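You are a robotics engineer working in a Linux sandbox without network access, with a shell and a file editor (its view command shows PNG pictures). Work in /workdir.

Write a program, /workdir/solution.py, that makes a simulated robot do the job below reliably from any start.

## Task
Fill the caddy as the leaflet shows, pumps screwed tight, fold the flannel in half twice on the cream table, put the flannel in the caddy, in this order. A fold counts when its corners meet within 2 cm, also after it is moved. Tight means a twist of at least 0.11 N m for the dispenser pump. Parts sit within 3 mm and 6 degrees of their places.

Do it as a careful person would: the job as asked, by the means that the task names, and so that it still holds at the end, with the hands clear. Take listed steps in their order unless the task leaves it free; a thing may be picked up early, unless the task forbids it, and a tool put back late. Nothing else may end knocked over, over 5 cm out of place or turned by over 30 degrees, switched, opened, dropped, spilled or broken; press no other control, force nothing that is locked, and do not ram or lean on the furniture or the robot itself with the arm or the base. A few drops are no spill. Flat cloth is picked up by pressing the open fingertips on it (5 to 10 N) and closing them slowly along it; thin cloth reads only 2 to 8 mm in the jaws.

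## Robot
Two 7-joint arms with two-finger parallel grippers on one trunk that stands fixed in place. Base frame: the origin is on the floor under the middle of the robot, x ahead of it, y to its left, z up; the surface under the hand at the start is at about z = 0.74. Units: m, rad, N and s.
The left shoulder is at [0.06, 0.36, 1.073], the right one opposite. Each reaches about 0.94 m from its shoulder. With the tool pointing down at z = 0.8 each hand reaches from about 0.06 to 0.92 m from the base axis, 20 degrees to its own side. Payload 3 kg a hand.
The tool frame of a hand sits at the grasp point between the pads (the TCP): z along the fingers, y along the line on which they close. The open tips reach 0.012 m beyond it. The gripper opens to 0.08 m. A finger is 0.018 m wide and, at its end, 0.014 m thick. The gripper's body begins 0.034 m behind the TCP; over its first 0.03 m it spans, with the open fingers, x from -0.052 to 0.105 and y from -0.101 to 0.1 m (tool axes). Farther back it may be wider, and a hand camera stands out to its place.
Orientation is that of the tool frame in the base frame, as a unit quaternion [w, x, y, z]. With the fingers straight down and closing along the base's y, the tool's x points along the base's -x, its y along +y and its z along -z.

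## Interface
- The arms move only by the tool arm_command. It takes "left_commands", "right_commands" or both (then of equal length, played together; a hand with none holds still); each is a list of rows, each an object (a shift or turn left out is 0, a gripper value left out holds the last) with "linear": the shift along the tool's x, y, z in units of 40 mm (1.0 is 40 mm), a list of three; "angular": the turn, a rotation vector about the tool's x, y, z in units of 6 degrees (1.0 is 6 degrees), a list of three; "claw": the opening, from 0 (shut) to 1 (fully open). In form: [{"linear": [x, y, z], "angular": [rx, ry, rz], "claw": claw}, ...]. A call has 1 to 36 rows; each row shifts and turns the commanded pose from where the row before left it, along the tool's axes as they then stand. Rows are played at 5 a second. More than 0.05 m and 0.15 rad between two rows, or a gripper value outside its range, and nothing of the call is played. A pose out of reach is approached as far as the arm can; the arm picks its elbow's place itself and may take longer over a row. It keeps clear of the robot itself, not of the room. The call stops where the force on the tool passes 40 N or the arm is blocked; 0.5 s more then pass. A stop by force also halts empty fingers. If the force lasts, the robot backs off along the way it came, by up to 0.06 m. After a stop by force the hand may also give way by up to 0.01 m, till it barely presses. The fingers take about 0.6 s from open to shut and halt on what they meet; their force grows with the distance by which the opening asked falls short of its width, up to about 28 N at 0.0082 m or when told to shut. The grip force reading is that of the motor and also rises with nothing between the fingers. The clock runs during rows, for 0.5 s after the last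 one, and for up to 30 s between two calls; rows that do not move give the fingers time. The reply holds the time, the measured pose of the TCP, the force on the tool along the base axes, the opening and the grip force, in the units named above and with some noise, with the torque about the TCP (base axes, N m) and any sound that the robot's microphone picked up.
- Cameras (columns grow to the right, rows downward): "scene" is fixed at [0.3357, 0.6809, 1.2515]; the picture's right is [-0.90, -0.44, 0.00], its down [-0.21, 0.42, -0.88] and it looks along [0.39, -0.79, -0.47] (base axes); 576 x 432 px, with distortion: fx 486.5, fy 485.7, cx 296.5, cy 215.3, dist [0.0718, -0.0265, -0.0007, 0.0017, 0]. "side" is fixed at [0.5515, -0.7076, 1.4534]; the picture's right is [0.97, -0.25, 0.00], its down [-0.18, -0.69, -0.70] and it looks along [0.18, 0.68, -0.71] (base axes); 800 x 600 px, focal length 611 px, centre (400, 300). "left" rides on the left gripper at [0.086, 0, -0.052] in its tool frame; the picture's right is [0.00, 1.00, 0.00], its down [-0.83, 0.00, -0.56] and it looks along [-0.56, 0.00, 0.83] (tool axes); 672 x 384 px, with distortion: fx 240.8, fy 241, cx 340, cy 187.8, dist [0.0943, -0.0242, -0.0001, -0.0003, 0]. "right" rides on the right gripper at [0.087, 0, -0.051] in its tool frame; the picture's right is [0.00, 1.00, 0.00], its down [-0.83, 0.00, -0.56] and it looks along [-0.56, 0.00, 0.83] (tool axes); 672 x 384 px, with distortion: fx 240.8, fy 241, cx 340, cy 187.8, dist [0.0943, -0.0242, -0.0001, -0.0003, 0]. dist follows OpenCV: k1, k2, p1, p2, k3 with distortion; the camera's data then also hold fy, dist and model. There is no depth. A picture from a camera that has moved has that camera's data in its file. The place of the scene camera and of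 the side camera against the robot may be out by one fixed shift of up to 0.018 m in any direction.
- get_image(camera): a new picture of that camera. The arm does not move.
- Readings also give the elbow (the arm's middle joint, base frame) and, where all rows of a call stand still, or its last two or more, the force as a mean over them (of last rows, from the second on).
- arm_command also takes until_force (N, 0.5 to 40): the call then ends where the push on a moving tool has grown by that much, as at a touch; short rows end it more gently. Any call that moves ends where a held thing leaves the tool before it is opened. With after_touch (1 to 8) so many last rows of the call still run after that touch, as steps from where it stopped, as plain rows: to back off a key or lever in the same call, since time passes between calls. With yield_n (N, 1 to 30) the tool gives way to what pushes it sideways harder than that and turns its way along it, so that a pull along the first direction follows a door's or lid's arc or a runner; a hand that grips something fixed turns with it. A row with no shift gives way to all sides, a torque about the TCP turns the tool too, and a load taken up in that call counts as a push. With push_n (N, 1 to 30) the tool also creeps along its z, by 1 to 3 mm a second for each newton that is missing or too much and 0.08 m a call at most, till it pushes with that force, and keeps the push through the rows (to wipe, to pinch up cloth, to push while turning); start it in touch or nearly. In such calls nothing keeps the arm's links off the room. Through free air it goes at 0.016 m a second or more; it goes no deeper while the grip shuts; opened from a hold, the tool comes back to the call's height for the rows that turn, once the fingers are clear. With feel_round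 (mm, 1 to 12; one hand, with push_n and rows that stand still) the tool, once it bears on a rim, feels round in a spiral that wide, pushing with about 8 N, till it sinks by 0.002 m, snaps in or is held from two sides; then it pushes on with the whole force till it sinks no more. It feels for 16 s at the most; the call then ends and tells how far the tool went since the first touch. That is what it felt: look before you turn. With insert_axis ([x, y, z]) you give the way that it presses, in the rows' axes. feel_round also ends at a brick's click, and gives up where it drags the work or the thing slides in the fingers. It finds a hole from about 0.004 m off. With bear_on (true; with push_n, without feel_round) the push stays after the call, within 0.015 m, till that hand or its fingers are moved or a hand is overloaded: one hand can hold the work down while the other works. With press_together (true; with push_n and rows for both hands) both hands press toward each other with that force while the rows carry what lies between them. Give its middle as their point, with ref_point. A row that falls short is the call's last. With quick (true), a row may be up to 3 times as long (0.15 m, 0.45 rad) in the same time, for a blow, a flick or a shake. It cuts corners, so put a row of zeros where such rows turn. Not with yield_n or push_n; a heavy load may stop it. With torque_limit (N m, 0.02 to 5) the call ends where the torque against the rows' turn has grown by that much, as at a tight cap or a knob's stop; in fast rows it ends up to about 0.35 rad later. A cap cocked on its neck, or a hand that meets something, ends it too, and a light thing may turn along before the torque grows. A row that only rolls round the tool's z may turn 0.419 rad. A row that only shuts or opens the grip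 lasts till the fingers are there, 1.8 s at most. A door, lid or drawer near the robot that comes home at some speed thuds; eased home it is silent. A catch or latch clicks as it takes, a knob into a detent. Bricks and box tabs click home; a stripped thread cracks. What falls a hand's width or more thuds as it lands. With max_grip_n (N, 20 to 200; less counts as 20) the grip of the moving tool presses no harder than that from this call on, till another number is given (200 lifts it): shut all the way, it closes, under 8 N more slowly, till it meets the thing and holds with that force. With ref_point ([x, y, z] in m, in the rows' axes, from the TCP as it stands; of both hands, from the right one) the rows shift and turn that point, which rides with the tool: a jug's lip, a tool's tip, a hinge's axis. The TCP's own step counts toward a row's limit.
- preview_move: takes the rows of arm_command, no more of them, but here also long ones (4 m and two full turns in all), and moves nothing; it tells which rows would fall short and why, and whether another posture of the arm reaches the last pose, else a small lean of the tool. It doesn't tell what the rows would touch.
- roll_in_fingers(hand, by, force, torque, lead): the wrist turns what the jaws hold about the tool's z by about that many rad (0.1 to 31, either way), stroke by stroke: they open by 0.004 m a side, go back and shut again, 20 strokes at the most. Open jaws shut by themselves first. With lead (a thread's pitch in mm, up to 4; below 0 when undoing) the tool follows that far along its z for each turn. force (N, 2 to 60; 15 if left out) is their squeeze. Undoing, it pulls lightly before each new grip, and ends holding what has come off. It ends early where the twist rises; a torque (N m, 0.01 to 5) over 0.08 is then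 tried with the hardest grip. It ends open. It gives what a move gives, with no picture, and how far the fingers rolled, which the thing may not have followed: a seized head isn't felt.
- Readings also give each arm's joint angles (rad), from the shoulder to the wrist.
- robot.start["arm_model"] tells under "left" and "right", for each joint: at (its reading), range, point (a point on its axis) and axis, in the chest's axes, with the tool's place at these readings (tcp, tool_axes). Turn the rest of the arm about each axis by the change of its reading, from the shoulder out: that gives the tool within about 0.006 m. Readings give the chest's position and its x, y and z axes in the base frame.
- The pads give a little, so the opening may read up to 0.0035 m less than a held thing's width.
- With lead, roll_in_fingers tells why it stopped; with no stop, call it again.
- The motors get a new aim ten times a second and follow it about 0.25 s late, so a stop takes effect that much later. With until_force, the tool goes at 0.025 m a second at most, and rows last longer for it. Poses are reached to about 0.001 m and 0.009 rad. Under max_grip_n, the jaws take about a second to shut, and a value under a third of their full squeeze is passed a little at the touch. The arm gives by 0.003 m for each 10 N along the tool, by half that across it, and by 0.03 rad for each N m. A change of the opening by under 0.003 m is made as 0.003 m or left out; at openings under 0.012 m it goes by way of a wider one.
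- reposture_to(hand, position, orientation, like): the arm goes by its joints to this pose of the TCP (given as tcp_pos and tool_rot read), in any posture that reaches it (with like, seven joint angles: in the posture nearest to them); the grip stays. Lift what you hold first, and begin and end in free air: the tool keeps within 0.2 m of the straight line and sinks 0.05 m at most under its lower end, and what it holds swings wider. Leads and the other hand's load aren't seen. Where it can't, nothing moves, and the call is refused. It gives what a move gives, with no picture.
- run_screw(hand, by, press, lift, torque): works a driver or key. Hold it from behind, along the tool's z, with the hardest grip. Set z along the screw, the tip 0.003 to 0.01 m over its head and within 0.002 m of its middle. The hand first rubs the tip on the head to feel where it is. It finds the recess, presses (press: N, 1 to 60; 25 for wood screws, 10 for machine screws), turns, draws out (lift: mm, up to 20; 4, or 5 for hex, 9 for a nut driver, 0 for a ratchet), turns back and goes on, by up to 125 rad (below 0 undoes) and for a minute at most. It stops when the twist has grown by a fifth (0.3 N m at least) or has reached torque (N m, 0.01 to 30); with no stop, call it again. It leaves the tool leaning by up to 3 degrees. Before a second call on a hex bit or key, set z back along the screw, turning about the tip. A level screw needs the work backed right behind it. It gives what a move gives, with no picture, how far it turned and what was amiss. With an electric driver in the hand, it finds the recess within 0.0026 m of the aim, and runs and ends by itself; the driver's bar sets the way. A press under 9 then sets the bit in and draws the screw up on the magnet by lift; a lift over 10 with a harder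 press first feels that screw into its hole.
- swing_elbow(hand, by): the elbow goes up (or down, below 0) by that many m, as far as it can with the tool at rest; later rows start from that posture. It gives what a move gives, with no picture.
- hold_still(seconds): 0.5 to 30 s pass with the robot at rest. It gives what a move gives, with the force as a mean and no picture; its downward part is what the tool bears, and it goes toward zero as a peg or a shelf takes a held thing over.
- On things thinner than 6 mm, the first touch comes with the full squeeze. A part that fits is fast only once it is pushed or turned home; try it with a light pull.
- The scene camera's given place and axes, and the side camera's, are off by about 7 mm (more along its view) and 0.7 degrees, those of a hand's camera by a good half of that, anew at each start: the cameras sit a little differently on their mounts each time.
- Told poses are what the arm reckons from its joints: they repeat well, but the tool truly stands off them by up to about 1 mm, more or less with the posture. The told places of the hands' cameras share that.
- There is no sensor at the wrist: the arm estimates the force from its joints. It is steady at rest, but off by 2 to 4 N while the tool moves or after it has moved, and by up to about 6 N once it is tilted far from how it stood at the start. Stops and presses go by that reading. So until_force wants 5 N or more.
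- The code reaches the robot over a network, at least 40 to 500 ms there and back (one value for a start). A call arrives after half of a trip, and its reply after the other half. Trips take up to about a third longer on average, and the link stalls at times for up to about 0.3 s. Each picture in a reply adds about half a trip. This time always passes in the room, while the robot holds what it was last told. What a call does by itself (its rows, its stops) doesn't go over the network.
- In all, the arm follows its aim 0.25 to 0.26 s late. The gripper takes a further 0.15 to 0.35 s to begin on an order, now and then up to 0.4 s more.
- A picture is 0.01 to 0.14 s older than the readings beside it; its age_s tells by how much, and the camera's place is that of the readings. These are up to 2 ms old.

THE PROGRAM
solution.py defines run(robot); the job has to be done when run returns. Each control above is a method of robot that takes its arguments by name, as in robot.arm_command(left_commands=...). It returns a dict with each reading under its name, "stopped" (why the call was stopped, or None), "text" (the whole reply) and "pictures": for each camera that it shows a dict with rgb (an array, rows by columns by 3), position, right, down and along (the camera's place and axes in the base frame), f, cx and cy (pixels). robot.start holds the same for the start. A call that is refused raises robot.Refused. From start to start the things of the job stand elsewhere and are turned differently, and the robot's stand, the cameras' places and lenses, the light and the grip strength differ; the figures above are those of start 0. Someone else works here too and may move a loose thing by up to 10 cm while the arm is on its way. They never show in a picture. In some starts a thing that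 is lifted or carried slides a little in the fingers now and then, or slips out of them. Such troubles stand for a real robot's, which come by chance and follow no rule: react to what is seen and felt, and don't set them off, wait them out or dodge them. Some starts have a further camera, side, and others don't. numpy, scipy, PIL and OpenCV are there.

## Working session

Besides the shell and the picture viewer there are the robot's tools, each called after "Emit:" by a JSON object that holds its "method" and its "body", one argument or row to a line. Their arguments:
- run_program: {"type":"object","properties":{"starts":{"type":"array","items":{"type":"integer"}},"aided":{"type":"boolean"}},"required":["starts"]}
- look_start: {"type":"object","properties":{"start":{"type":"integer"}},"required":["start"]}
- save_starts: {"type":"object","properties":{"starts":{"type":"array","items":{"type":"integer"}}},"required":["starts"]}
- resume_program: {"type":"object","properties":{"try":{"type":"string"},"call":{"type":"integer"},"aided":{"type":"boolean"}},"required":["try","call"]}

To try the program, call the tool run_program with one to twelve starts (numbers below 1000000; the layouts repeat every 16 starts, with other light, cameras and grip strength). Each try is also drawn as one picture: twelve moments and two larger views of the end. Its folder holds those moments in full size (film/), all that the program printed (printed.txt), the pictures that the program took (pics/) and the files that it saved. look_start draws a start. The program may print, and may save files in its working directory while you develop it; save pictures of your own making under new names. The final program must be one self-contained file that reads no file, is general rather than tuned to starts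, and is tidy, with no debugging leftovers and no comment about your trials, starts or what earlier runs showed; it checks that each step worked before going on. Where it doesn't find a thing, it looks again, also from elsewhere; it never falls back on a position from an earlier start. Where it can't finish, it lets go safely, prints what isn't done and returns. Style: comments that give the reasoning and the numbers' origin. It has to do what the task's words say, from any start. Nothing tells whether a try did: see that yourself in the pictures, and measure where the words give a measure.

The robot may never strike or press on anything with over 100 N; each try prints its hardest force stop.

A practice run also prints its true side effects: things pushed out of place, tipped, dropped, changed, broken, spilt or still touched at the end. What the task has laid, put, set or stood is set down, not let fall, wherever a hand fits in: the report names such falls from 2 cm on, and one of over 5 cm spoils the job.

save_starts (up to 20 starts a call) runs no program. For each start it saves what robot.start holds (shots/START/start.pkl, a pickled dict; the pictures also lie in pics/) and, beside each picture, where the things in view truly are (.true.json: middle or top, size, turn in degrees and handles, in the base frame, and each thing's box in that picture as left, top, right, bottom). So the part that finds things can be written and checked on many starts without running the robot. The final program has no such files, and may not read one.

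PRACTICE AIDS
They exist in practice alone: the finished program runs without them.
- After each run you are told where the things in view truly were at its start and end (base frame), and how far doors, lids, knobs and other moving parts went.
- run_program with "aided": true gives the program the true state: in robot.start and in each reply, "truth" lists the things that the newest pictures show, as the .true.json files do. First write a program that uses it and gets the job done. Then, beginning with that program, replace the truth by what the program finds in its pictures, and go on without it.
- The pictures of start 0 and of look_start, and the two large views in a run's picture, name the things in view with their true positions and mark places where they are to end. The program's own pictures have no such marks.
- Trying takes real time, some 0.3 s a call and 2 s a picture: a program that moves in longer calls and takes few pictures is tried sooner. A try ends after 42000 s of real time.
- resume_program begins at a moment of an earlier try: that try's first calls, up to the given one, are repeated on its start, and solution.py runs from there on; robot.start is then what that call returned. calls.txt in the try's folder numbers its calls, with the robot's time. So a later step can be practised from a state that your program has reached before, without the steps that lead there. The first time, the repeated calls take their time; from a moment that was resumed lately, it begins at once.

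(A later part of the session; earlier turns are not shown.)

```bash
cd /workdir; cat src/80_flannel.py; cat dev/r3.py dev/spy.py
```

```text
# ---------------------------------------------------------------------------------------------
# Folding the flannel
# ---------------------------------------------------------------------------------------------
# How an edge of 1, 2 or 4 layers is pinched: the opening; the outer finger's gap from the edge;
# how much higher the inner fingertip stands, which is the cloth's pressed thickness; the most lean.
PINCHES = {1: (0.05, 0.009, 0.0035, 20), 2: (0.058, 0.009, 0.0065, 20), 4: (0.078, 0.011, 0.012, 9)}
HELD = 0.0015           # each layer keeps the shut jaws at least so far apart
FINGER = 0.014          # a fingertip's thickness
# The outline after 0, 1 and 2 folds: its short side (from, to) and its long side (from, to). The
# upper bounds are passed where the corners lie more than about 2 cm apart.
SHAPES = [(0.265, 0.3, 0.265, 0.3), (0.125, 0.153, 0.27, 0.303), (0.12, 0.153, 0.13, 0.164)]


def jaw(xy, z, inward, side, lean=0.0):
    """The pose for an edge: closing along the heading `inward`, the camera to that side of it (1: left)."""
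    return Pose(at(xy, z), tool(inward - 90 * side, lean, inward))


def folds_in(outline):
    """How many folds the outline shows, or None if it isn't a neat rectangle."""
    short, long = outline.sides
    for folds, (a, b, c, d) in enumerate(SHAPES):
        if a < short < b and c < long < d and outline.area > 0.84 * short * long:
            return folds
    return None


def near_hem(outline):
    """The left and right corner of a hem that lies free toward the robot, or None."""
    found = []
    for (i, _, _), (j, _, _) in itertools.permutations(outline.tips(), 2):
        left, right = outline.points[i], outline.points[j]
        inward = wrap(heading(left - right) - 90)
        if 0.225 < dist(left, right) < 0.295 and abs(inward) < 40 and (outline.middle - left) @ towards(inward) > 0:
            found.append((outline.bow(i, j) + 0.3 * abs(dist(left, right) - SIDE), (left, right)))
    return min(found, key=lambda hem: hem[0], default=(0, None))[1]


class Folding:
    """The flannel is spread and folded by both hands, watched by the left one's camera."""

    def __init__(self, arms, scene):
        self.arms, self.scene = arms, scene
        self.left, self.right = arms.hands
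        self.sides = {self.left: 1, self.right: -1}
        self.line = 0.135       # the y about which it is spread: both arms reach far enough there
        self.last_y = 0.27      # where to look for it first: it lies to the left of the caddy
        self.folds = 0

    def overview(self):
        """The flannel's whole outline from above."""
        left, right = self.left, self.right
        for y in (self.last_y, 0.15, 0.4, -0.1):
            self.arms.insist(self.arms.move({left: [left.overhead(left.pose), Pose([0.66, y, 1.02], tool())],
                                             right: [right.overhead(right.pose), REST['right']]}, opening=WIDE, settle=1))
            with contextlib.suppress(Trouble):
                outline = Outline(left.look(), LAYER * 2 ** self.folds)
                if outline.seen.mean() > 0.97:
                    self.last_y = outline.middle[1]
                    return outline
        raise Trouble('the flannel was not found')

    def keep_clear(self):
        """Note where the flannel lies, so that the caddy isn't slid into it."""
        polygon = cv2.boxPoints(cv2.minAreaRect(self.overview().points.astype(np.float32))).astype(float)
        self.scene.heaps = [Thing(Body('flannel', 'pink', [Prism(polygon, 0.0, 0.04)]), Pose.standing(0, 0, 0))]
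        self.left.travel(REST['left'])

    def carry(self, stages, layers=1, **options):
        """Move the hands that hold the flannel from stage to stage; they must still hold it then."""
        arrived = self.arms.move({hand: [stage[hand] for stage in stages] for hand in stages[0]}, **options)
        if any(hand.width < HELD * layers for hand in stages[0]):
            raise Trouble('the flannel is not between the fingers')
        self.arms.insist(arrived or not self.arms.stopped)

    def pinch(self, spots, layers):
        """Take the flannel by its edge. spots: {hand: (point on the edge, heading inward, side)}.

        The inner fingertip presses on the cloth and stays put, so that the cloth doesn't shift. The
        outer one slides along the table and shoves the edge up against it. The hand leans so that
        both tips bear at once; aiming 3 to 6 mm too deep gives the 5 to 10 N a tip that this takes.
        """
        opening, gap, step, most_lean = PINCHES[layers]
        sink, shut = 0.002 + 0.001 * layers, 0.0045 * layers

        def stance(point, inward, side, width):
            lean = min(math.degrees(math.asin(step / (width + FINGER))), most_lean)
            cos, sin = towards(lean)
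            return jaw(point + towards(inward) * (opening - gap - cos * width / 2 - TIP * sin),
                       TABLE + sin * (width / 2 + FINGER) + TIP * cos - sink, inward, side, lean)

        widths = np.linspace(opening, shut, 1 + math.ceil((opening - shut) / 0.006))
        paths = {hand: [stance(*spot, width) for width in widths] for hand, spot in spots.items()}
        for hand, path in paths.items():
            self.check_room(hand, path[0], opening)
        self.arms.insist(self.arms.move({hand: [path[0].shifted(UP * 0.05), path[0].shifted(UP * 0.012)]
                                         for hand, path in paths.items()}, opening=opening, settle=1))
        self.arms.insist(self.arms.move({hand: path[:1] for hand, path in paths.items()},
                                        speed=0.04, settle=1, pressing=True))
        # The fingers start a row later than the arm, so the first row only lifts a hair.
        paths = {hand: [path[0].shifted(UP * 0.0002)] + path[1:] for hand, path in paths.items()}
        if self.arms.play(paths, [*widths[1:], 0.0], pressing=True):
            self.arms.play({hand: [hand.aim] * 2 for hand in spots}, [None] * 2, pressing=True)
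        else:
            self.arms.grip(list(spots), 0.0)
        self.carry([{hand: hand.aim.shifted(UP * 0.025) for hand in spots}], layers, speed=0.08)

    def check_room(self, hand, pose, opening):
        points = pose.points(gripper(opening))
        if hand.stretch(pose) > 0.7 or any(thing.gap(points) < LEAST_ROOM for thing in self.scene.known()):
            raise Trouble('the flannel lies where the hand cannot take it')

    def let_go(self, inward, opening, share=1.0):
        """Open so that the finger on the `inward` side stays put, or by that share, and doesn't drag the cloth."""
        steps = np.array([1, 2, 3, 4, 4, 4]) / 4
        self.arms.play({hand: [hand.aim.shifted(at(-towards(angle) * share * opening / 2 * k, 0.0012 * k)) for k in steps]
                        for hand, angle in inward.items()}, [*(0.006 + opening * steps[:4]), None, None])

    def put_down(self):
        """After a trouble: lay down what a hand still holds, over the table, and let go."""
        holders = [hand for hand in self.sides if HELD < hand.width < 0.03]
        if holders and min(hand.pose.p[2] for hand in holders) > TABLE + 0.08:
            hand = holders[0]
            other, side = next(other for other in self.sides if other is not hand), self.sides[hand]
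            other.grip(WIDE)
            other.move(other.overhead(other.pose), REST[other.name])
            hand.move(hand.leaning(at(hand.pose.xy, 1.1), 0), hand.leaning([0.7, self.line + side * 0.15, 1.1], 0),
                      hand.leaning([0.66, self.line - side * 0.1, TABLE + 0.03], 90 * side), speed=0.15)
            holders, self.folds = [hand], 0
        for hand in holders:
            hand.move(hand.pose.raised_to(TABLE + 0.032), speed=0.1)
            hand.grip(0.05)

    def drag_out(self, outline):
        """Take a heap by its sharpest near corner and drag that along the table's edge, past the
        middle. The cloth trails out behind it, with a hem toward the robot."""
        hand, options = self.left, []
        for k, angle, inward in outline.tips():
            tip = outline.points[k]
            pose = Pose(at(tip + towards(inward) * 0.023, TABLE + 0.0135), tool(heading(outline.middle - tip) + 6))
            options += [(angle + 400 * tip[0], tip, pose) for pose in (pose, pose.turned(180)) if hand.reaches(pose)][:1]
        if not options:
            raise Trouble('no corner of the flannel is within reach')
        _, tip, pose = min(options, key=lambda option: option[0])
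        self.check_room(hand, pose, 0.04)
        hand.travel(pose.raised_to(TABLE + 0.09), 0.04)
        if np.linalg.norm(Outline(hand.look()).points - tip, axis=1).min() > 0.012:
            raise Trouble('the flannel is not where it was')
        hand.move(pose.raised_to(TABLE + 0.028), settle=1)
        hand.move(pose, speed=0.04, settle=1, pressing=True)
        # Rows that move a hair keep their 0.2 s, so the fingers close along the cloth in 1.2 s.
        if not self.arms.play({hand: [pose.shifted(UP * 0.0003 * (k % 2)) for k in range(8)]},
                              [*np.linspace(0.04, 0.0, 7)[1:], None, None], pressing=True):
            hand.grip(0.0)
        way = ((tip[0] - 0.022, tip[1] - 0.005, -30), (0.645, self.line + 0.195, 30),
               (0.645, self.line + 0.09, 80), (0.66, self.line - 0.11, 100))
        self.last_y = self.line
        self.carry([{hand: Pose([x, y, TABLE + 0.025], tool(yaw))} for x, y, yaw in way], speed=0.15)
        hand.grip(0.06)

    def take_hem(self, left, right):
        """Pinch a hem near both its corners, after a close look at each. Returns half the hands' distance."""
        inward, across = heading(left - right) - 90, unit(left - right)
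        self.arms.insist(self.arms.move(
            {hand: [jaw(corner - across * side * 0.022 + towards(inward) * 0.02, TABLE + 0.1, inward, side)]
             for (hand, side), corner in zip(self.sides.items(), (left, right))}, opening=0.05, settle=1))
        seen = [Outline(hand.look()).corner(inward + side * 135)[0] for hand, side in self.sides.items()]
        if max(dist(seen[0], left), dist(seen[1], right)) > 0.035:
            raise Trouble('the flannel is not where it was')
        left, right = seen
        inward, across = heading(left - right) - 90, unit(left - right)
        # The two hands can't come nearer to each other than 0.222 m.
        inset = float(np.clip((dist(left, right) - 0.222) / 2, 0.008, 0.025))
        self.pinch({hand: (corner - across * side * inset, inward, side)
                    for (hand, side), corner in zip(self.sides.items(), seen)}, 1)
        return dist(left, right) / 2 - inset

    def abreast(self, half, x, z, lean=0, y=None, inward=0):
        """Both hands side by side, leaning more where they must to reach."""
        poses = {}
        for hand, side in self.sides.items():
            xy = np.array([x, self.line if y is None else y]) + towards(inward + 90) * side * half
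            pose = jaw(xy, z, inward, side, lean)
            poses[hand] = pose if hand.stretch(pose) < 0.695 else hand.leaning(pose.p, inward - 90 * side, least=lean)
        return poses

    def hang(self, half):
        """Let the flannel hang free just off the table's edge, where its creases fall out. Drawn
        forward from there, it comes over the edge flat."""
        self.last_y = self.line
        self.carry([{hand: hand.pose.raised_to(TABLE + 0.13) for hand in self.sides}, self.abreast(half, 0.63, 1.04),
                    self.abreast(half, 0.52, 1.04), self.abreast(half, 0.52, 0.97)], speed=0.15, settle=2)

    def spread(self, left, right):
        half = max(self.take_hem(left, right) + 0.003, 0.111)
        self.hang(half)
        self.carry([self.abreast(half, 0.62, 0.93), self.abreast(half, 0.8, 0.8, 25), self.abreast(half, 0.84, 0.785, 30)],
                   speed=0.13)
        self.arms.grip(self.arms.hands, 0.05)

    def first_fold(self, left, right):
        """Lay the flannel out from its hem till the other hem lies on the table, then bring the held
        one back onto that. The last 6 cm go by two looks at the lower corners."""
        half = self.take_hem(left, right) + 0.0015
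        self.hang(half)
        self.carry([self.abreast(half, 0.62, 0.93), self.abreast(half, 0.812, 0.84, 20), self.abreast(half, 0.715, 0.8)],
                   speed=0.12, settle=1)
        # Once let go, the pinched hem falls 37 mm in front of the TCP. In the second fold this layer
        # will be the inner one, whose way round the bend is 24 mm shorter. Laid 13 mm to the right,
        # it then sticks out about equally at both its ends, instead of 24 mm at one.
        for short, z in ((0.018, 0.778), (0.0, 0.775)):
            left, right = (lower_corner(hand.look(), 0, -90 * side) for hand, side in self.sides.items())
            inward = heading(left - right) - 90
            if abs(dist(left, right) - SIDE) > 0.03 or abs(wrap(inward)) > 20:
                raise Trouble('the lower hem does not lie flat')
            x, y = (left + right) / 2 + towards(inward) * (0.037 + short) - towards(inward + 90) * 0.013
            self.carry([self.abreast(half, x, z, 0, y, inward)], speed=0.07, settle=1)
        self.let_go({hand: inward for hand in self.sides}, 0.045)
        self.folds = 1

    def second_fold(self, outline):
        """Take the left end by both layers, about midway, and lay it on the right end."""
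        hand = self.left
        left, right = (outline.points[outline.farthest(angle)] for angle in (135, -135))
        inward = heading(right - left)
        ahead, back, depth = towards(inward + 90), -towards(inward), 0.06
        self.arms.insist(hand.move(jaw(left + ahead * depth - back * 0.02, TABLE + 0.11, inward, -1), opening=0.05, settle=1))
        close = Outline(hand.look(), 2 * LAYER)
        corner = close.points[close.farthest(inward - 135)]
        if dist(corner, left) > 0.035:
            raise Trouble('the flannel is not where it was')
        self.pinch({hand: (close.edge_point(corner, ahead, depth, back), inward, -1)}, 2)

        def over(xy, z):
            return {hand: jaw(xy + ahead * depth, z, inward, -1)}

        # The pinched end falls 40 mm beyond the TCP once let go.
        middle = (corner + right) / 2
        self.carry([over(middle + back * 0.045, 0.835), over(middle - back * 0.005, 0.84),
                    over(right + back * 0.062, 0.797)], speed=0.1, settle=1)
        with contextlib.suppress(Trouble):
            seen = lower_corner(hand.look(), inward + 180, inward + 90)
            right = seen if dist(seen, right) < 0.03 else right
        self.carry([over(right + back * 0.04, 0.785)], speed=0.06, settle=1)
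        self.let_go({hand: inward + 180}, 0.055, 0.7)
        hand.move(hand.pose.shifted(at(-back * 0.02, 0.05)), speed=0.08)
        self.folds = 2

    def fold(self):
        """Take the flannel, step by step as it is seen to lie, to two folds. Returns its outline then."""
        self.scene.heaps = []
        bottles = max(thing.middle[1] for thing in self.scene.load) + 0.03
        # The hand that holds the right corner needs 0.1 m beside that corner.
        self.line = max(0.135, bottles + SIDE / 2 + 0.096)
        for _ in range(9):
            outline = self.overview()
            folds = folds_in(outline)
            self.folds = folds if folds is not None and folds <= self.folds else 0
            (left, left_fault), (right, right_fault) = outline.corner(135), outline.corner(-135)
            if self.folds == 2:
                return outline
            if self.folds == 1:
                self.second_fold(outline)
            elif max(left_fault, right_fault) < 0.005 and 0.265 < dist(left, right) < 0.295 and outline.area > 0.055:
                self.first_fold(left, right)
            elif near_hem(outline):
                self.spread(*near_hem(outline))
            else:
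                self.drag_out(outline)
        raise Trouble('the flannel does not come to lie neatly')

    def lay_in_tray(self):
        """Carry the folded flannel by its near edge, close to the loose corners, so that the layers
        can't shift. It is lowered onto the tray's far side and drawn back till it lies flat."""
        hand, scene = self.right, self.scene
        outline = self.fold()
        self.left.travel(REST['left'])
        scene.relocate(scene.caddy)
        inward = wrap(outline.yaw, 90)
        ahead, leftward, depth = towards(inward), towards(inward + 90), T['d3']
        corner = outline.points[outline.farthest(inward - 135)]
        hand.travel(jaw(corner + leftward * depth + ahead * 0.03, TABLE + 0.11, inward, -1))
        close = Outline(hand.look(), 0.022)
        if dist(close.points[close.farthest(inward - 135)], corner) > 0.035:
            raise Trouble('the flannel is not where it was')
        edge = close.edge_point(close.points[close.farthest(inward - 135)], leftward, depth, -ahead)
        self.pinch({hand: (edge, inward, -1)}, 4)
        grip, final = edge + ahead * 0.06, scene.caddy.pose.yaw + 90
        away = towards(final)
        end = (scene.caddy.pose.points([TRAY_X, 0.004, 0.0]) + yawed(final - inward) @ at(grip - outline.middle, 0.0))[:2]

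        def over(xy, z, angle=final):
            return {hand: hand.leaning(at(xy, z), angle + 90)}

        # At 1.04 m its lower edge passes over the pumps.
        self.carry([over(grip + ahead * 0.03, 0.83, inward), over(grip + ahead * 0.05, 0.95, inward),
                    over(grip + ahead * 0.02, 1.04, inward)], 4, speed=0.1)
        self.carry([over(end + away * 0.05, 1.04), over(end + away * 0.09, 0.95), over(end + away * 0.09, 0.9)], 4,
                   speed=0.15, settle=3)
        self.carry([over(end + away * 0.085, 0.862), over(end + away * 0.012, 0.805), over(end, 0.795), over(end, T['z3'])], 4,
                   speed=0.07, settle=1, pressing=True)
        e=away; R=hand; A=self.arms
        w0=R.width; n=8; W=0.07; c0=R.aim.R[:,1]*np.sign(R.aim.R[:2,1]@e); inner=R.aim.p+c0*w0/2+R.aim.R[:,2]*TIP; path=[]
        for tilt in range(T['tilt3'],-1,-2):
            path=[]
            for k in list(range(0,n+1))+[n]:
                wk=w0+(W-w0)*k/n; Rk=tipped(tilt*k/n,final+180)@R.aim.R; ck=Rk[:,1]*np.sign(Rk[:2,1]@e); path.append(Pose(inner-ck*wk/2-Rk[:,2]*TIP+[0,0,0.0002*(k==0)],Rk))
            if R.stretch(path[-1])<0.697: break
        A.play({R:path},[w0+(W-w0)*k/n for k in range(1,n+1)]+[None]*2,pressing=True)
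        hand.move(hand.aim.shifted(UP * 0.06), speed=0.08)

    def check_in_tray(self):
        caddy = self.scene.caddy.pose
        outline = Outline(self.scene.view(caddy.points([TRAY_X, 0.0, 0.0])[:2], 0), FLOOR + 4 * LAYER)
        if dist(outline.middle, caddy.points([TRAY_X, 0.0, 0.0])[:2]) > 0.035 or outline.sides[1] > 0.19:
            raise Trouble('the flannel does not lie neatly in the tray')


# ---- instrumented full run
NAMES={'caddy':'caddy','soap':'soap bar','hand wash':'hand wash bottle','hand lotion':'hand lotion bottle','pump holder':'pump holder','pump':'dispenser pump'}
def err(thing,pose=None):
    pose=pose or thing.pose; b=thing.body
    if pose is None: return b.name+' None'
    c=pose.points([0,-0.007,-0.0095] if b is PUMP else [0,0,b.corners[:,2].max()/2]); ts=S.thing(NAMES[b.name])
    if not ts: return b.name+' at %s y%.0f'%(c.round(3),pose.yaw)
    t=min(ts,key=lambda t:dist(t['centre'],c)); e=(c-np.array(t['centre']))*1000
    return '%s e=%.1f,%.1f,%.1f y%.1f tilt %s/%.1f'%(b.name,*e,wrap(pose.yaw-t['yaw'],b.symmetry),t.get('tilt'),math.degrees(math.acos(min(1,pose.R[2,2]))))
def now(): return '#%d t=%.0f'%(S.k,S.last['time'])
def spy_on(cls,name,after,before=None):
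    f=getattr(cls,name)
    def g(self,*a,**k):
        if before: before(self,*a,**k)
        try: r=f(self,*a,**k)
        except Trouble as e:
            if not getattr(e,'told',0): log('  !',name,e,now()); e.told=1
            raise
        after(self,r,*a,**k); return r
    g.__name__=name; setattr(cls,name,g)
def gaps(c): return np.round(sorted(np.linalg.norm((c[i]-c[j])[:2])*1000 for i in range(4) for j in range(i))).astype(int).tolist()
SUMMARY=[]
def cloth_note(tag,o=None):
    c=S.cloth(tag)
    log(tag,now(),'gaps',c is not None and gaps(c),o and ('sides',o.sides,'area %.4f'%o.area,'folds',folds_in(o),o.middle)); return c
def instrument():
    f0=align
    def al(body,pose,shots,others=(),frame=None,ways=ON_TABLE,**k):
        p,q=f0(body,pose,shots,others,frame,ways,**k); al.all.append(round(q,2))
        if 'mount' in k: log('  mount q%.2f'%q,k['mount'])
        return p,q
    al.all=[]; globals()['align']=al
    spy_on(Scene,'best_fit',lambda s,r,t,st,sh,*a: log('  fit',r,sorted(al.all)[-3:],t.pose is not None and ('a%.2f '%agreement(t.body,t.pose,sh,s.known(t))+err(t))),lambda *a:al.all.clear())
    spy_on(Scene,'survey',lambda s,r: log('survey',*[err(t) for t in s.things],now(),sep='\n  '))
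    spy_on(Scene,'calibrate_by_caddy',lambda s,r,h: pickle.dump({'right':s.hand.mount,'left':h.mount},open('mounts.pkl','wb')))
    spy_on(Filling,'refit_in_hand',lambda s,r,sh,any_way: log('  jaws',al.all,s.was,'->',err(s.carried.thing)),lambda s,sh,any_way:(al.all.clear(),setattr(s,'was',err(s.carried.thing))))
    spy_on(Filling,'move_to',lambda s,r,t,*a: log('moved',t.body.name,now()),lambda s,t,r,*a: log('move',t.body.name,'cost %.0f w %.3f op %.3f pick'%(r.cost,r.width,r.opening),(t.pose@r.held.inverse()).p,round(s.hand.twist(t.pose@r.held.inverse())),round(tilt_of(t.pose@r.held.inverse())),'put',round(s.hand.twist(r.goal@r.held.inverse())),round(tilt_of(r.goal@r.held.inverse())),now()))
    spy_on(Filling,'slide',lambda s,r,g,P: log('slid',r,'grip',g.p,round(g.yaw),round(tilt_of(g)),'miss',(s.scene.caddy.pose.xy-P[-1].xy).round(3),round(s.scene.caddy.pose.yaw-P[-1].yaw),'to',P[-1].xy,round(P[-1].yaw),now()))
    spy_on(Filling,'descend',lambda s,r,p,f: log('  descend',r,'dz %.1f'%(1000*(s.hand.pose.p[2]-p.p[2])),'w',s.hand.width,s.hand.force,now()))
    spy_on(Filling,'screw',lambda s,r,*a,**k: log('screw',r,s.hand.pose.p,now()))
    for n in('put_in','fit_pump','put_back','recover'): spy_on(Filling,n,lambda s,r,*a,n=n: log('DONE',n,*[x.body.name for x in a],now()))
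    spy_on(Filling,'seen_down',lambda s,r,p,b: log('pump end',r,err(p),err(b),'spout %.0f'%wrap(p.pose.yaw-s.scene.caddy.pose.yaw),[t for t in S.thing('dispenser pump') if dist(t['centre'],p.middle)<0.04]))
    spy_on(Filling,'straddle',lambda s,r,p,b: log('straddled',now()))
    spy_on(Folding,'overview',lambda s,r: cloth_note('over%d'%s.folds,r))
    for n in('drag_out','spread','first_fold','second_fold','lay_in_tray','put_down'): spy_on(Folding,n,lambda s,r,*a,n=n: log('DONE',n,now()))
    spy_on(Folding,'pinch',lambda s,r,sp,l: log('  pinched',l,[h.width for h in sp],now()))
    spy_on(Folding,'check_in_tray',lambda s,r: SUMMARY.append((lambda c:c is not None and gaps(c)[-1])(cloth_note('end'))))
    def lc(*a,f=lower_corner): r=f(*a); log('  lower corner',r); S.cloth('  '); return r
    globals()['lower_corner']=lc
_run=run
def run(robot):
    global S,T
    S=Spy(robot); t0=time.time(); instrument(); k=start_number()
    T=[dict(d3=0.03,z3=0.79,tilt3=0),dict(d3=0.05,z3=0.774,tilt3=14)][k%2]
    try: _run(S)
    except Exception as e: log(traceback.format_exc()); print('EXC',str(e)[:80])
    print(SUMMARY,round(time.time()-t0),S.last['time'])
# ---- dev harness: logs calls, saves pictures, keeps truth
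import pickle, time, traceback
_log=open('log.txt','w')
np.set_printoptions(precision=4,suppress=True,linewidth=200)
def log(*a,**k): print(*a,file=_log,flush=True,**k)
class Spy:
    def __init__(s,robot):
        s.r=robot; s.start=robot.start; s.Refused=robot.Refused; s.last=dict(robot.start); s.truth=robot.start.get('truth'); s.n=0; s.tag=None; s.k=0; s.calls=open('rows.txt','w')
    def __getattr__(s,name):
        f=getattr(s.r,name)
        def g(**kw):
            s.k+=1
            try: rep=f(**kw)
            except s.Refused as e: log('REFUSED',name,str(e)[:200]); raise
            s.last.update({k:v for k,v in rep.items() if k!='pictures'})
            if rep.get('truth'): s.truth=rep['truth']
            if name=='get_image':
                cam=kw['camera']; d=dict(rep['pictures'][cam]); d['readings']={k:v for k,v in s.last.items() if k not in('text','arm_model','pictures')}; d['cam']=cam
                d['rgb']=np.asarray(d['rgb']).astype(np.uint8); s.n+=1
                tag=s.tag or '%03d'%s.n; s.tag=None
                pickle.dump(d,open(f'shot_{tag}.pkl','wb')); log(f'#{s.k} shot',tag,cam)
            elif name!='preview_move':
                l=s.last; ex=[x for x in rep['text'].split('\n') if x and not x.startswith(('left_','right_','chest','time','truth','stops so far')) and 'joints allow' not in x]
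                hs=[h for h in('left','right') if h+'_commands' in kw or kw.get('hand')==h]
                print(f"#{s.k} t={l['time']:.1f} {name[:4]}",*[f"{h[0]}{len(kw.get(h+'_commands',[]))} p={l[h+'_tcp_pos']} F={l[h+'_contact_force']} w={l[h+'_grip_width']} g={l[h+'_gripper_force']} j={l[h+'_joint angles']}" for h in hs],' '.join(ex)[:300],file=s.calls,flush=True)
                if ex: log(f"#{s.k} t={l['time']:.1f}",' '.join(ex)[:170])
            return rep
        return g
    def things(s):
        t=s.truth or []
        return t['things'] if isinstance(t,dict) and 'things' in t else t
    def thing(s,name): return [t for t in s.things() if t['name']==name and 'centre' in t]
    def cloth(s,tag=''):
        t=s.thing('flannel')
        if t:
            if tag: log(tag,'cloth',t[0]['own_corners'],'open',t[0]['lies_open'],'top',t[0]['top_z'],f"#{s.k} t={s.last['time']}")
            return np.array(t[0]['own_corners'])
def start_number():
    import os
    try: return int(os.getcwd().split('start')[-1].split('_')[0])
    except ValueError: return 0
```

```bash
cd /workdir; cat src/30_pictures.py src/40_fitting.py src/45_outline.py
```

```text
# ---------------------------------------------------------------------------------------------
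# Pictures
# ---------------------------------------------------------------------------------------------
# Colours are judged against the cream table in the same picture, which takes out exposure and
# colour cast: (log red/green, log blue/green) gives a hue (from, to) and a least strength.
HUES = {'wood': (-85, -25, 0.18), 'pink': (-12, 70, 0.11), 'purple': (36, 88, 0.16),
        'blue': (94, 150, 0.15), 'green': (165, 245, 0.09)}
# Where things may be: the table top inside its wooden rim (x from, x to, y from, y to).
TOP = (0.578, 1.25, -0.648, 0.608)


def blobs(mask, least):
    """The connected parts of a mask with at least so many pixels, largest first."""
    _, labels, stats, _ = cv2.connectedComponentsWithStats(mask.astype(np.uint8), connectivity=4)
    order = 1 + np.argsort(-stats[1:, cv2.CC_STAT_AREA])
    return [labels == k for k in order if stats[k, cv2.CC_STAT_AREA] >= least]


def grown(mask, pixels):
    size = 2 * abs(pixels) + 1
    disc = cv2.getStructuringElement(cv2.MORPH_ELLIPSE, (size, size))
    return (cv2.dilate if pixels > 0 else cv2.erode)(mask.astype(np.uint8), disc) > 0


def pick(image, uv):
    return image[np.round(uv[:, 1]).astype(int), np.round(uv[:, 0]).astype(int)]


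def sample(image, uv):
    uv = np.clip(uv, -10.0, 2000.0).astype(np.float32)
    flat = uv.reshape(-1, 1, 2) if uv.ndim == 2 else uv
    values = cv2.remap(image, flat[..., 0], flat[..., 1], cv2.INTER_LINEAR)
    return values.reshape(uv.shape[:-1] + image.shape[2:])


class Shot:
    """A hand camera's picture. `mount` is that camera's offset from its told place (see nudged)."""

    def __init__(self, picture, hand, opening, mount, cream=None):
        self.rgb = np.asarray(picture['rgb'])[..., :3].astype(np.float32)
        self.size = self.rgb.shape[:2]
        axes = np.array([picture['right'], picture['down'], picture['along']], float).T
        self.told = Pose(picture['position'], Rotation.from_matrix(axes).as_matrix())
        self.focal = np.array([picture['f'], picture.get('fy', picture['f'])], float)
        self.centre = np.array([picture['cx'], picture['cy']], float)
        self.dist = np.array(picture.get('dist', np.zeros(5)), float)
        self.hand, self.opening = hand, opening
        self.remount(mount)
        self.fingers = self.finger_mask()
        self.judge_colours(cream)

    def remount(self, mount):
        self.camera = self.told.nudged(np.asarray(mount, float))

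    def project(self, points, camera=None):
        c = (camera or self.camera).local(points)
        # Points far outside the view are kept outside: the lens's polynomial would fold them back.
        depth = np.maximum(c[..., 2], 0.4 * np.hypot(c[..., 0], c[..., 1]) + 1e-6)
        x, y = c[..., 0] / depth, c[..., 1] / depth
        k1, k2, p1, p2, k3 = self.dist
        r2 = np.minimum(x * x + y * y, 3.0)
        g = 1 + r2 * (k1 + r2 * (k2 + r2 * k3))
        return np.stack([x * g + 2 * p1 * x * y + p2 * (r2 + 2 * x * x),
                         y * g + p1 * (r2 + 2 * y * y) + 2 * p2 * x * y], -1) * self.focal + self.centre

    def on_level(self, uv, z):
        """Where the sight lines through these pixels meet the height z."""
        matrix = np.array([[self.focal[0], 0, self.centre[0]], [0, self.focal[1], self.centre[1]], [0, 0, 1]])
        flat = cv2.undistortPoints(np.asarray(uv, float).reshape(-1, 1, 2), matrix, self.dist)[:, 0]
        rays = np.c_[flat, np.ones(len(flat))] @ self.camera.R.T
        along = (z - self.camera.p[2]) / np.minimum(rays[:, 2], -1e-3)
        return (self.camera.p + rays * along[:, None]).reshape(np.shape(uv)[:-1] + (3,))

    def inside(self, uv, margin=2):
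        return ((uv >= margin) & (uv < np.array(self.size[::-1]) - 1 - margin)).all(-1)

    def outline(self, points):
        """The mask of the convex body with these corners."""
        points = np.asarray(points, float)
        if len(points) <= 8:
            # Midpoints too, since the lens bends long edges.
            points = ((points[:, None] + points[None]) / 2).reshape(-1, 3)
        mask = np.zeros(self.size, np.uint8)
        hull = cv2.convexHull(np.round(self.project(points) * 16).astype(np.int32))
        cv2.fillConvexPoly(mask, hull, 1, shift=4)
        return mask > 0

    def finger_mask(self):
        """Pads and the links behind them, which splay outward."""
        mask = np.zeros(self.size, bool)
        for side in (-1, 1):
            y = self.opening / 2
            pad = box_corners([-0.009, y + 0.001, -0.012], [0.009, y + 0.015, 0.012])
            link = np.vstack([box_corners([-0.009, y + 0.005, -0.012], [0.009, y + 0.016, 0.008]),
                              box_corners([-0.012, y + 0.006, -0.045], [0.014, y + 0.03, -0.03])])
            for part in (pad, link):
                mask |= self.outline(self.hand.points(part * [1, side, 1]))
        return grown(mask, 3)

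    def judge_colours(self, earlier):
        xs, ys = np.meshgrid(np.arange(0.59, 1.0, 0.006), np.arange(TOP[2], TOP[3], 0.006))
        uv = self.project(np.stack([xs, ys, 0 * xs + TABLE], -1).reshape(-1, 3))
        uv = uv[self.inside(uv)].astype(int)
        uv = uv[~self.fingers[uv[:, 1], uv[:, 0]]]
        seen = self.rgb[uv[:, 1], uv[:, 0]] if len(uv) > 50 else self.rgb.reshape(-1, 3)
        if earlier is not None:
            # A camera keeps its colour cast, so an earlier picture tells which tints can be table.
            like = np.ptp(np.log((seen + 4) / (earlier + 4)), axis=1) < 0.11
            seen = seen[like] if like.sum() > 30 else seen
        # In this mix the table is lighter than bottles, wood and even the sheen of the flannel.
        mix = seen @ [-0.5, 1.0, 0.0]
        low, high = np.percentile(mix, [75, 97])
        self.cream = cream = np.median(seen[(mix >= low) & (mix <= high)], axis=0)
        self.tone = self.rgb / cream
        logs = np.log((cv2.GaussianBlur(self.rgb, (0, 0), 0.8) + 4) / (cream + 4))
        red, blue = logs[..., 0] - logs[..., 1], logs[..., 2] - logs[..., 1]
        self.light, self.strength = logs[..., 1], np.hypot(red, blue)
        self.hue = np.degrees(np.arctan2(blue, red))

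    @functools.lru_cache(maxsize=64)
    def mask(self, colour):
        if colour == 'black':
            found = (self.light < -1.25) & (self.strength < 0.28)
        elif colour == 'cream':
            found = (self.light > -0.3) & (self.strength < 0.08)
        else:
            start, end, least = HUES[colour]
            found = ((self.hue - start) % 360 < end - start) & (self.strength > least)
        return found & ~self.fingers

    def table_mask(self, margin=0.0):
        """The pixels that look at the table top, or at most `margin` past its edge."""
        rows, columns = np.mgrid[0:self.size[0]:4, 0:self.size[1]:4]
        ground = self.on_level(np.stack([columns + 1.5, rows + 1.5], -1), TABLE)
        within = ((ground[..., :2] + margin > TOP[::2]) & (ground[..., :2] - margin < TOP[1::2])).all(-1)
        return cv2.resize(within.astype(np.uint8), self.size[::-1], interpolation=cv2.INTER_NEAREST) > 0

    def from_above(self, image, low, high, z, cell):
        """The picture redrawn as a map of the level z: rows run along x, columns along y."""
        xs, ys = np.meshgrid(np.arange(low[0], high[0], cell), np.arange(low[1], high[1], cell), indexing='ij')
        return sample(image.astype(np.float32), self.project(np.stack([xs, ys, 0 * xs + z], -1)))


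# ---------------------------------------------------------------------------------------------
# Fitting the things' shapes to pictures
# ---------------------------------------------------------------------------------------------
ON_TABLE = (0, 1, 5)      # the ways a thing can move on the table: along x and y, about z
IN_JAWS = (0, 1, 2, 4)    # between the pads: a shift, and a turn about the line of closing
ON_THREAD = (2, 5)        # along z and about it
ANY_WAY = tuple(range(6))


def in_sight(shot, points, others):
    """Which of these points show in the picture, past the fingers and the other things."""
    uv = shot.project(points)
    seen = shot.inside(uv, 4)
    seen[seen] = ~pick(shot.fingers, uv[seen])
    for other in others:
        seen &= ~other.hides(points, shot.camera.p)
    return seen


def edge_points(shot, body, pose, others):
    """Points along the body's visible edges, about 5 px apart: place, normal in the picture, mix."""
    eye = pose.local(shot.camera.p)
    places, runs, outs, mixes, owners = [], [], [], [], []
    for owner, edges in enumerate([prism.contour(eye) for prism in body.prisms] + [body.rims()]):
        for a, b, out, mix in edges:
            count = int(np.clip(dist(*shot.project(pose.points([a, b]))) / 5, 1, 25))
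            places += [a + (b - a) * (k + 1) / (count + 1) for k in range(count)]
            for column, value in zip((runs, outs, mixes, owners), (unit(b - a), out, mix, owner)):
                column += [value] * count
    places, runs, outs, mixes, owners = map(np.array, (places, runs, outs, mixes, owners))
    uv = shot.project(pose.points(places))
    along, outward = (shot.project(pose.points(places + way * 1e-4)) - uv for way in (runs, outs))
    normals = along[:, ::-1] * [1, -1] / (np.linalg.norm(along, axis=1, keepdims=True) + 1e-12)
    normals *= np.sign((outward * normals).sum(1))[:, None]
    keep = in_sight(shot, pose.points(places), others)
    # The body's own prisms hide an edge too. In front of one of its own colour it has no contrast,
    # so there the whole sight line is tested, from 0.2 m behind the point on.
    behind = places + (places - eye) * 0.2 / np.linalg.norm(places - eye, axis=1, keepdims=True)
    for owner, prism in enumerate(body.prisms if len(body.prisms) > 1 else ()):
        same = True if prism.dark_in is None else (mixes == prism.dark_in).all(1, keepdims=True)
        keep &= np.isin(owners, (owner, len(body.prisms))) | ~prism.hides(np.where(same, behind, places), eye, 0.0005)
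    return places[keep], normals[keep], mixes[keep]


def edge_offsets(shot, uv, normals, mixes, reach):
    """How far along its normal each point's mix rises most steeply (px), and whether it does."""
    steps = np.arange(-reach - 1.5, reach + 1.6, 0.5)
    line = uv[:, None] + normals[:, None] * steps[None, :, None]
    beside = normals[:, None, ::-1] * [1, -1]
    values = sum(sample(shot.tone, line + beside * k) for k in (-2, -1, 0, 1, 2)) / 5
    slopes, steps = (values[:, 4:] - values[:, :-4]) / 2, steps[2:-2]
    slope = np.where(mixes.any(1)[:, None], (slopes * mixes[:, None]).sum(-1), np.abs(slopes).mean(-1))
    # Of two like edges the nearer is the likelier.
    best = 1 + np.argmax((slope * np.exp(-0.5 * (steps / reach) ** 2))[:, 1:-1], axis=1)
    before, peak, after = (slope[np.arange(len(uv)), best + k] for k in (-1, 0, 1))
    bend = np.minimum(before - 2 * peak + after, -1e-6)
    return steps[best] + 0.5 * np.clip((before - after) / (2 * bend), -1, 1), peak > 0.015


def align(body, pose, shots, others=(), frame=None, ways=ON_TABLE, mount=None, reaches=(9, 5, 3, 2.5)):
    """Move the body, in the given ways of `frame`, till its edges lie on those in the pictures.

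    With `mount` (an array, changed in place) the camera's offset is found along with it.
    Returns the pose and the share of its visible edge points that lie within 1.3 px of an edge.
    """
    share = 0.0
    for reach in reaches:
        pivot = frame or Pose(pose.points(body.middle), np.eye(3))
        marks, expected = [], 0
        for shot in shots:
            local, normals, mixes = edge_points(shot, body, pose, others)
            if len(local):
                uv = shot.project(pose.points(local))
                offsets, sure = edge_offsets(shot, uv, normals, mixes, reach)
                marks.append((shot, local[sure], normals[sure], (uv + normals * offsets[:, None])[sure]))
                expected += len(local)
        if sum(len(mark[1]) for mark in marks) < 10:
            return pose, 0.0

        def moved(x):
            step = np.zeros(6)
            step[list(ways)] = x[:len(ways)]
            return pivot.nudged(step) @ pivot.inverse() @ pose

        def misses(x):
            placed = moved(x)
            found = [((shot.project(placed.points(local), None if mount is None else shot.told.nudged(x[-6:]))
                       - target) * normals).sum(1) for shot, local, normals, target in marks]
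            # Weak springs keep what the pictures leave open where it is: 1 px for 20 mm or 0.2 rad,
            # and for the mount's stated error of about 5 mm and 0.01 rad.
            springs = [x[:len(ways)] / np.where(np.array(ways) < 3, 0.02, 0.2)]
            if mount is not None:
                springs.append(x[-6:] / np.repeat([0.005, 0.01], 3))
            return np.concatenate(found + springs)

        start = np.zeros(len(ways)) if mount is None else np.r_[np.zeros(len(ways)), mount]
        result = least_squares(misses, start, loss='cauchy', f_scale=reach / 4, x_scale=1e-3, max_nfev=30)
        pose = moved(result.x)
        if mount is not None:
            mount[:] = result.x[-6:]
            for shot in shots:
                shot.remount(mount)
        share = float((np.abs(result.fun[:-len(start)]) < 1.3).sum() / expected)
    return pose, share


def spot_caddy(shot, others):
    """The caddy is the one wooden rectangle of its size; its pockets tell the ends apart."""
    cell, low, high = 0.004, (TOP[0] - 0.05, TOP[2] - 0.05), (1.12, 0.35)
    wood = shot.from_above(shot.mask('wood') * 1.0 - shot.mask('cream'), low, high, TABLE + RIM, cell)
    grid = np.stack(np.meshgrid(*[np.arange(-48, 49) * cell] * 2, indexing='ij'), -1)
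    best = (-np.inf,)
    for yaw in range(-180, 0, 3):
        beyond = (np.abs(grid @ yawed(yaw)[:2, :2]) - CADDY.size[:2] / 2).max(-1)
        score = cv2.filter2D(wood, -1, (beyond < 0) - 1.5 * ((beyond > 0) & (beyond < 0.02)),
                             borderType=cv2.BORDER_CONSTANT)
        best = max(best, (float(score.max()), yaw, *np.unravel_index(score.argmax(), score.shape)))
    x, y = np.add(low, np.multiply(best[2:], cell))
    return max((align(CADDY, Pose.standing(x, y, best[1] + turn), [shot], others) for turn in (0, 180)),
               key=lambda fit: fit[1])


def resting(body, attitude, xy, level):
    """The body in that attitude, its middle over xy and its lowest corner on the level."""
    lowest = (body.corners @ attitude.T)[:, 2].min()
    return Pose(at(xy - (attitude @ body.middle)[:2], level - lowest), attitude)


def hull_of(points):
    return cv2.convexHull(np.asarray(points, np.float32))


def overlap(one, other):
    """The area that two convex outlines share, as a share of what they cover together."""
    common = cv2.intersectConvexConvex(one, other)[0]
    return common / max(cv2.contourArea(one) + cv2.contourArea(other) - common, 1.0)


def centre_of(outline):
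    moments = cv2.moments(outline)
    return np.array([moments['m10'], moments['m01']]) / max(moments['m00'], 1e-6)


def guesses(shot, body, blob, attitudes, level):
    """For each attitude, the pose whose outline covers a blob of the body's colour best."""
    seen = hull_of(np.argwhere(blob)[:, ::-1])
    found = []
    for attitude in attitudes:
        height = resting(body, attitude, np.zeros(2), level).points(body.middle)[2]
        aim = shot.on_level(centre_of(seen), height)[:2]
        options = []
        for yaw in np.arange(0.0, body.symmetry if attitude[2, 2] > 0.9 else 360.0, 10.0):
            pose = resting(body, yawed(yaw) @ attitude, aim, level)
            drawn = centre_of(hull_of(shot.project(pose.points(body.coloured))))
            pose = pose.shifted(at(aim - shot.on_level(drawn, height)[:2], 0.0))
            options.append((overlap(seen, hull_of(shot.project(pose.points(body.coloured)))), pose))
        found.append(max(options, key=lambda option: option[0]))
    return [pose for cover, pose in found if cover > 0.35]


def agreement(body, pose, shots, others):
    """How much of the body shows its colour, less what shows bare table: -1 to 1, 0 if out of sight."""
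    core, right, total = pose.points(body.core), 0, 0
    for shot in shots:
        uv = shot.project(core[in_sight(shot, core, others)])
        right += int(pick(shot.mask(body.colour), uv).sum()) - int(pick(shot.mask('cream'), uv).sum())
        total += len(uv)
    return right / max(total, body.telling)


# ---------------------------------------------------------------------------------------------
# The flannel's outline
# ---------------------------------------------------------------------------------------------
SIDE, LAYER = 0.277, 0.006      # the flannel's side and thickness, as measured
PITCH = 0.002                   # the spacing of an outline's points


class Outline:
    """The flannel's border on the table: points running anticlockwise, and which were really seen."""

    def __init__(self, shot, height=LAYER):
        found = blobs(grown(grown(shot.mask('pink'), 1), -1) & shot.table_mask(0.08), 400)
        if not found:
            raise Trouble('the flannel is not in view')
        uv = max(cv2.findContours(found[0].astype(np.uint8), cv2.RETR_EXTERNAL, cv2.CHAIN_APPROX_NONE)[0], key=len)[:, 0]
        seen = shot.inside(uv) & ~grown(shot.fingers, 3)[uv[:, 1], uv[:, 0]]
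        uv = sum(np.roll(uv, k, axis=0) for k in range(-2, 3)) / 5
        low, high = (shot.on_level(uv, z)[:, :2] for z in (TABLE, TABLE + height))
        if cv2.contourArea(low.astype(np.float32), oriented=True) < 0:
            low, high, seen = low[::-1], high[::-1], seen[::-1]
        # Of a side that faces the camera the foot is seen against the table, else the upper edge.
        along = np.roll(low, -4, axis=0) - np.roll(low, 4, axis=0)
        facing = (along[:, ::-1] * [1, -1] * (shot.camera.xy - low)).sum(1) > 0
        points = np.where(facing[:, None], low, high)
        way = np.r_[0, np.cumsum(np.linalg.norm(np.diff(points, axis=0), axis=1))]
        picks = np.searchsorted(way, np.arange(0, way[-1], PITCH))
        self.points, self.seen = points[picks], seen[picks]
        moments = cv2.moments(self.points.astype(np.float32) * 1000)
        self.area = moments['m00'] / 1e6
        self.middle = np.array([moments['m10'], moments['m01']]) / max(moments['m00'], 1e-6) / 1000
        _, sides, self.yaw = cv2.minAreaRect(self.points.astype(np.float32) * 1000)
        self.sides = np.sort(sides) / 1000

    def stretch(self, start, first, last):
        """The points from `first` to `last` m along the border from the point with index `start`."""
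        return self.points[(start + np.arange(round(first / PITCH), round(last / PITCH) + 1)) % len(self.points)]

    def farthest(self, angle):
        """The index of the point that lies farthest toward this heading."""
        return int(np.argmax(np.where(self.seen, self.points @ towards(angle), -np.inf)))

    def tips(self):
        """The border's points (index, angle, heading inward) where it bends by 55 degrees or more."""
        arms = [np.roll(self.points, k, axis=0) - self.points for k in (-15, 15)]
        ahead, behind = (np.degrees(np.arctan2(arm[:, 1], arm[:, 0])) for arm in arms)
        angles = np.where(self.seen, (behind - ahead) % 360, 360.0)
        sharpest = angles == np.min([np.roll(angles, k) for k in range(-15, 16)], axis=0)
        found = np.flatnonzero(sharpest & (angles > 35) & (angles < 125))
        return [(k, angles[k], ahead[k] + angles[k] / 2) for k in found]

    def corner(self, angle, reach=0.05):
        """The corner toward this heading, where the lines of its two hems cross, and how far the
        border is from being such a square corner (m)."""
        start = self.farthest(angle)
        lines, fault = [], 0.0
        for run in (self.stretch(start, -reach, -0.008), self.stretch(start, 0.008, reach)):
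            normal = np.linalg.svd(run - run.mean(0))[2][1]
            lines.append((normal, normal @ run.mean(0)))
            fault = max(fault, np.abs((run - run.mean(0)) @ normal).max())
        skew = abs(lines[0][0] @ lines[1][0])
        if skew > 0.6:
            return self.points[start], reach
        crossing = np.linalg.solve(*map(np.array, zip(*lines)))
        fault = max(fault, dist(crossing, self.points[start]) - 0.002, skew * reach / 2)
        return (crossing if fault < 0.006 else self.points[start]), fault

    def bow(self, first, last):
        """How far the border between two of its points strays from the straight line."""
        run = self.stretch(first, 0.0, (last - first) % len(self.points) * PITCH)
        return float(np.abs((run - run[0]) @ towards(heading(run[-1] - run[0]) + 90)).max())

    def edge_point(self, corner, direction, distance, outward):
        """The border's outermost point about so far from a corner along an edge."""
        offsets = self.points[self.seen] - corner
        near = offsets[np.abs(offsets @ direction - distance) < 0.015]
        if not len(near):
            raise Trouble("the flannel's edge is not in view")
        return corner + direction * distance + outward * (near @ outward).max()


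def lower_corner(shot, toward_crease, inward):
    """From a hand that holds a flap: the lower layer's corner on its side.

    The lower hem's foot is seen on the table. The flap's side stands in the upright plane through
    that line, so sight lines are cut with the plane and only those near the table are kept.
    """
    outline = Outline(shot, 0.0)
    u, v = towards(toward_crease), towards(inward)
    points = outline.points[outline.seen]
    corner = points[np.argmin(points @ (u + 3 * v))]
    along, across = (points - corner) @ u, (points - corner) @ v
    foot = (along > 0.02) & (along < 0.1) & (np.abs(across) < 0.025)
    if foot.sum() < 20:
        raise Trouble('the lower hem is not in view')
    slope, offset = np.polyfit(along[foot], across[foot], 1)
    u, v = unit(u + slope * v), unit(v - slope * u)
    eye = shot.camera.xy
    share = ((corner - eye) @ v + offset) / np.maximum((points - eye) @ v, 1e-3)
    cut = eye + (points - eye) * share[:, None]
    low = np.abs((shot.camera.p[2] - TABLE) * (1 - share)) < 0.008
    return u * np.min((cut @ u)[low], initial=corner @ u + 0.02) + v * (corner @ v + offset)
```

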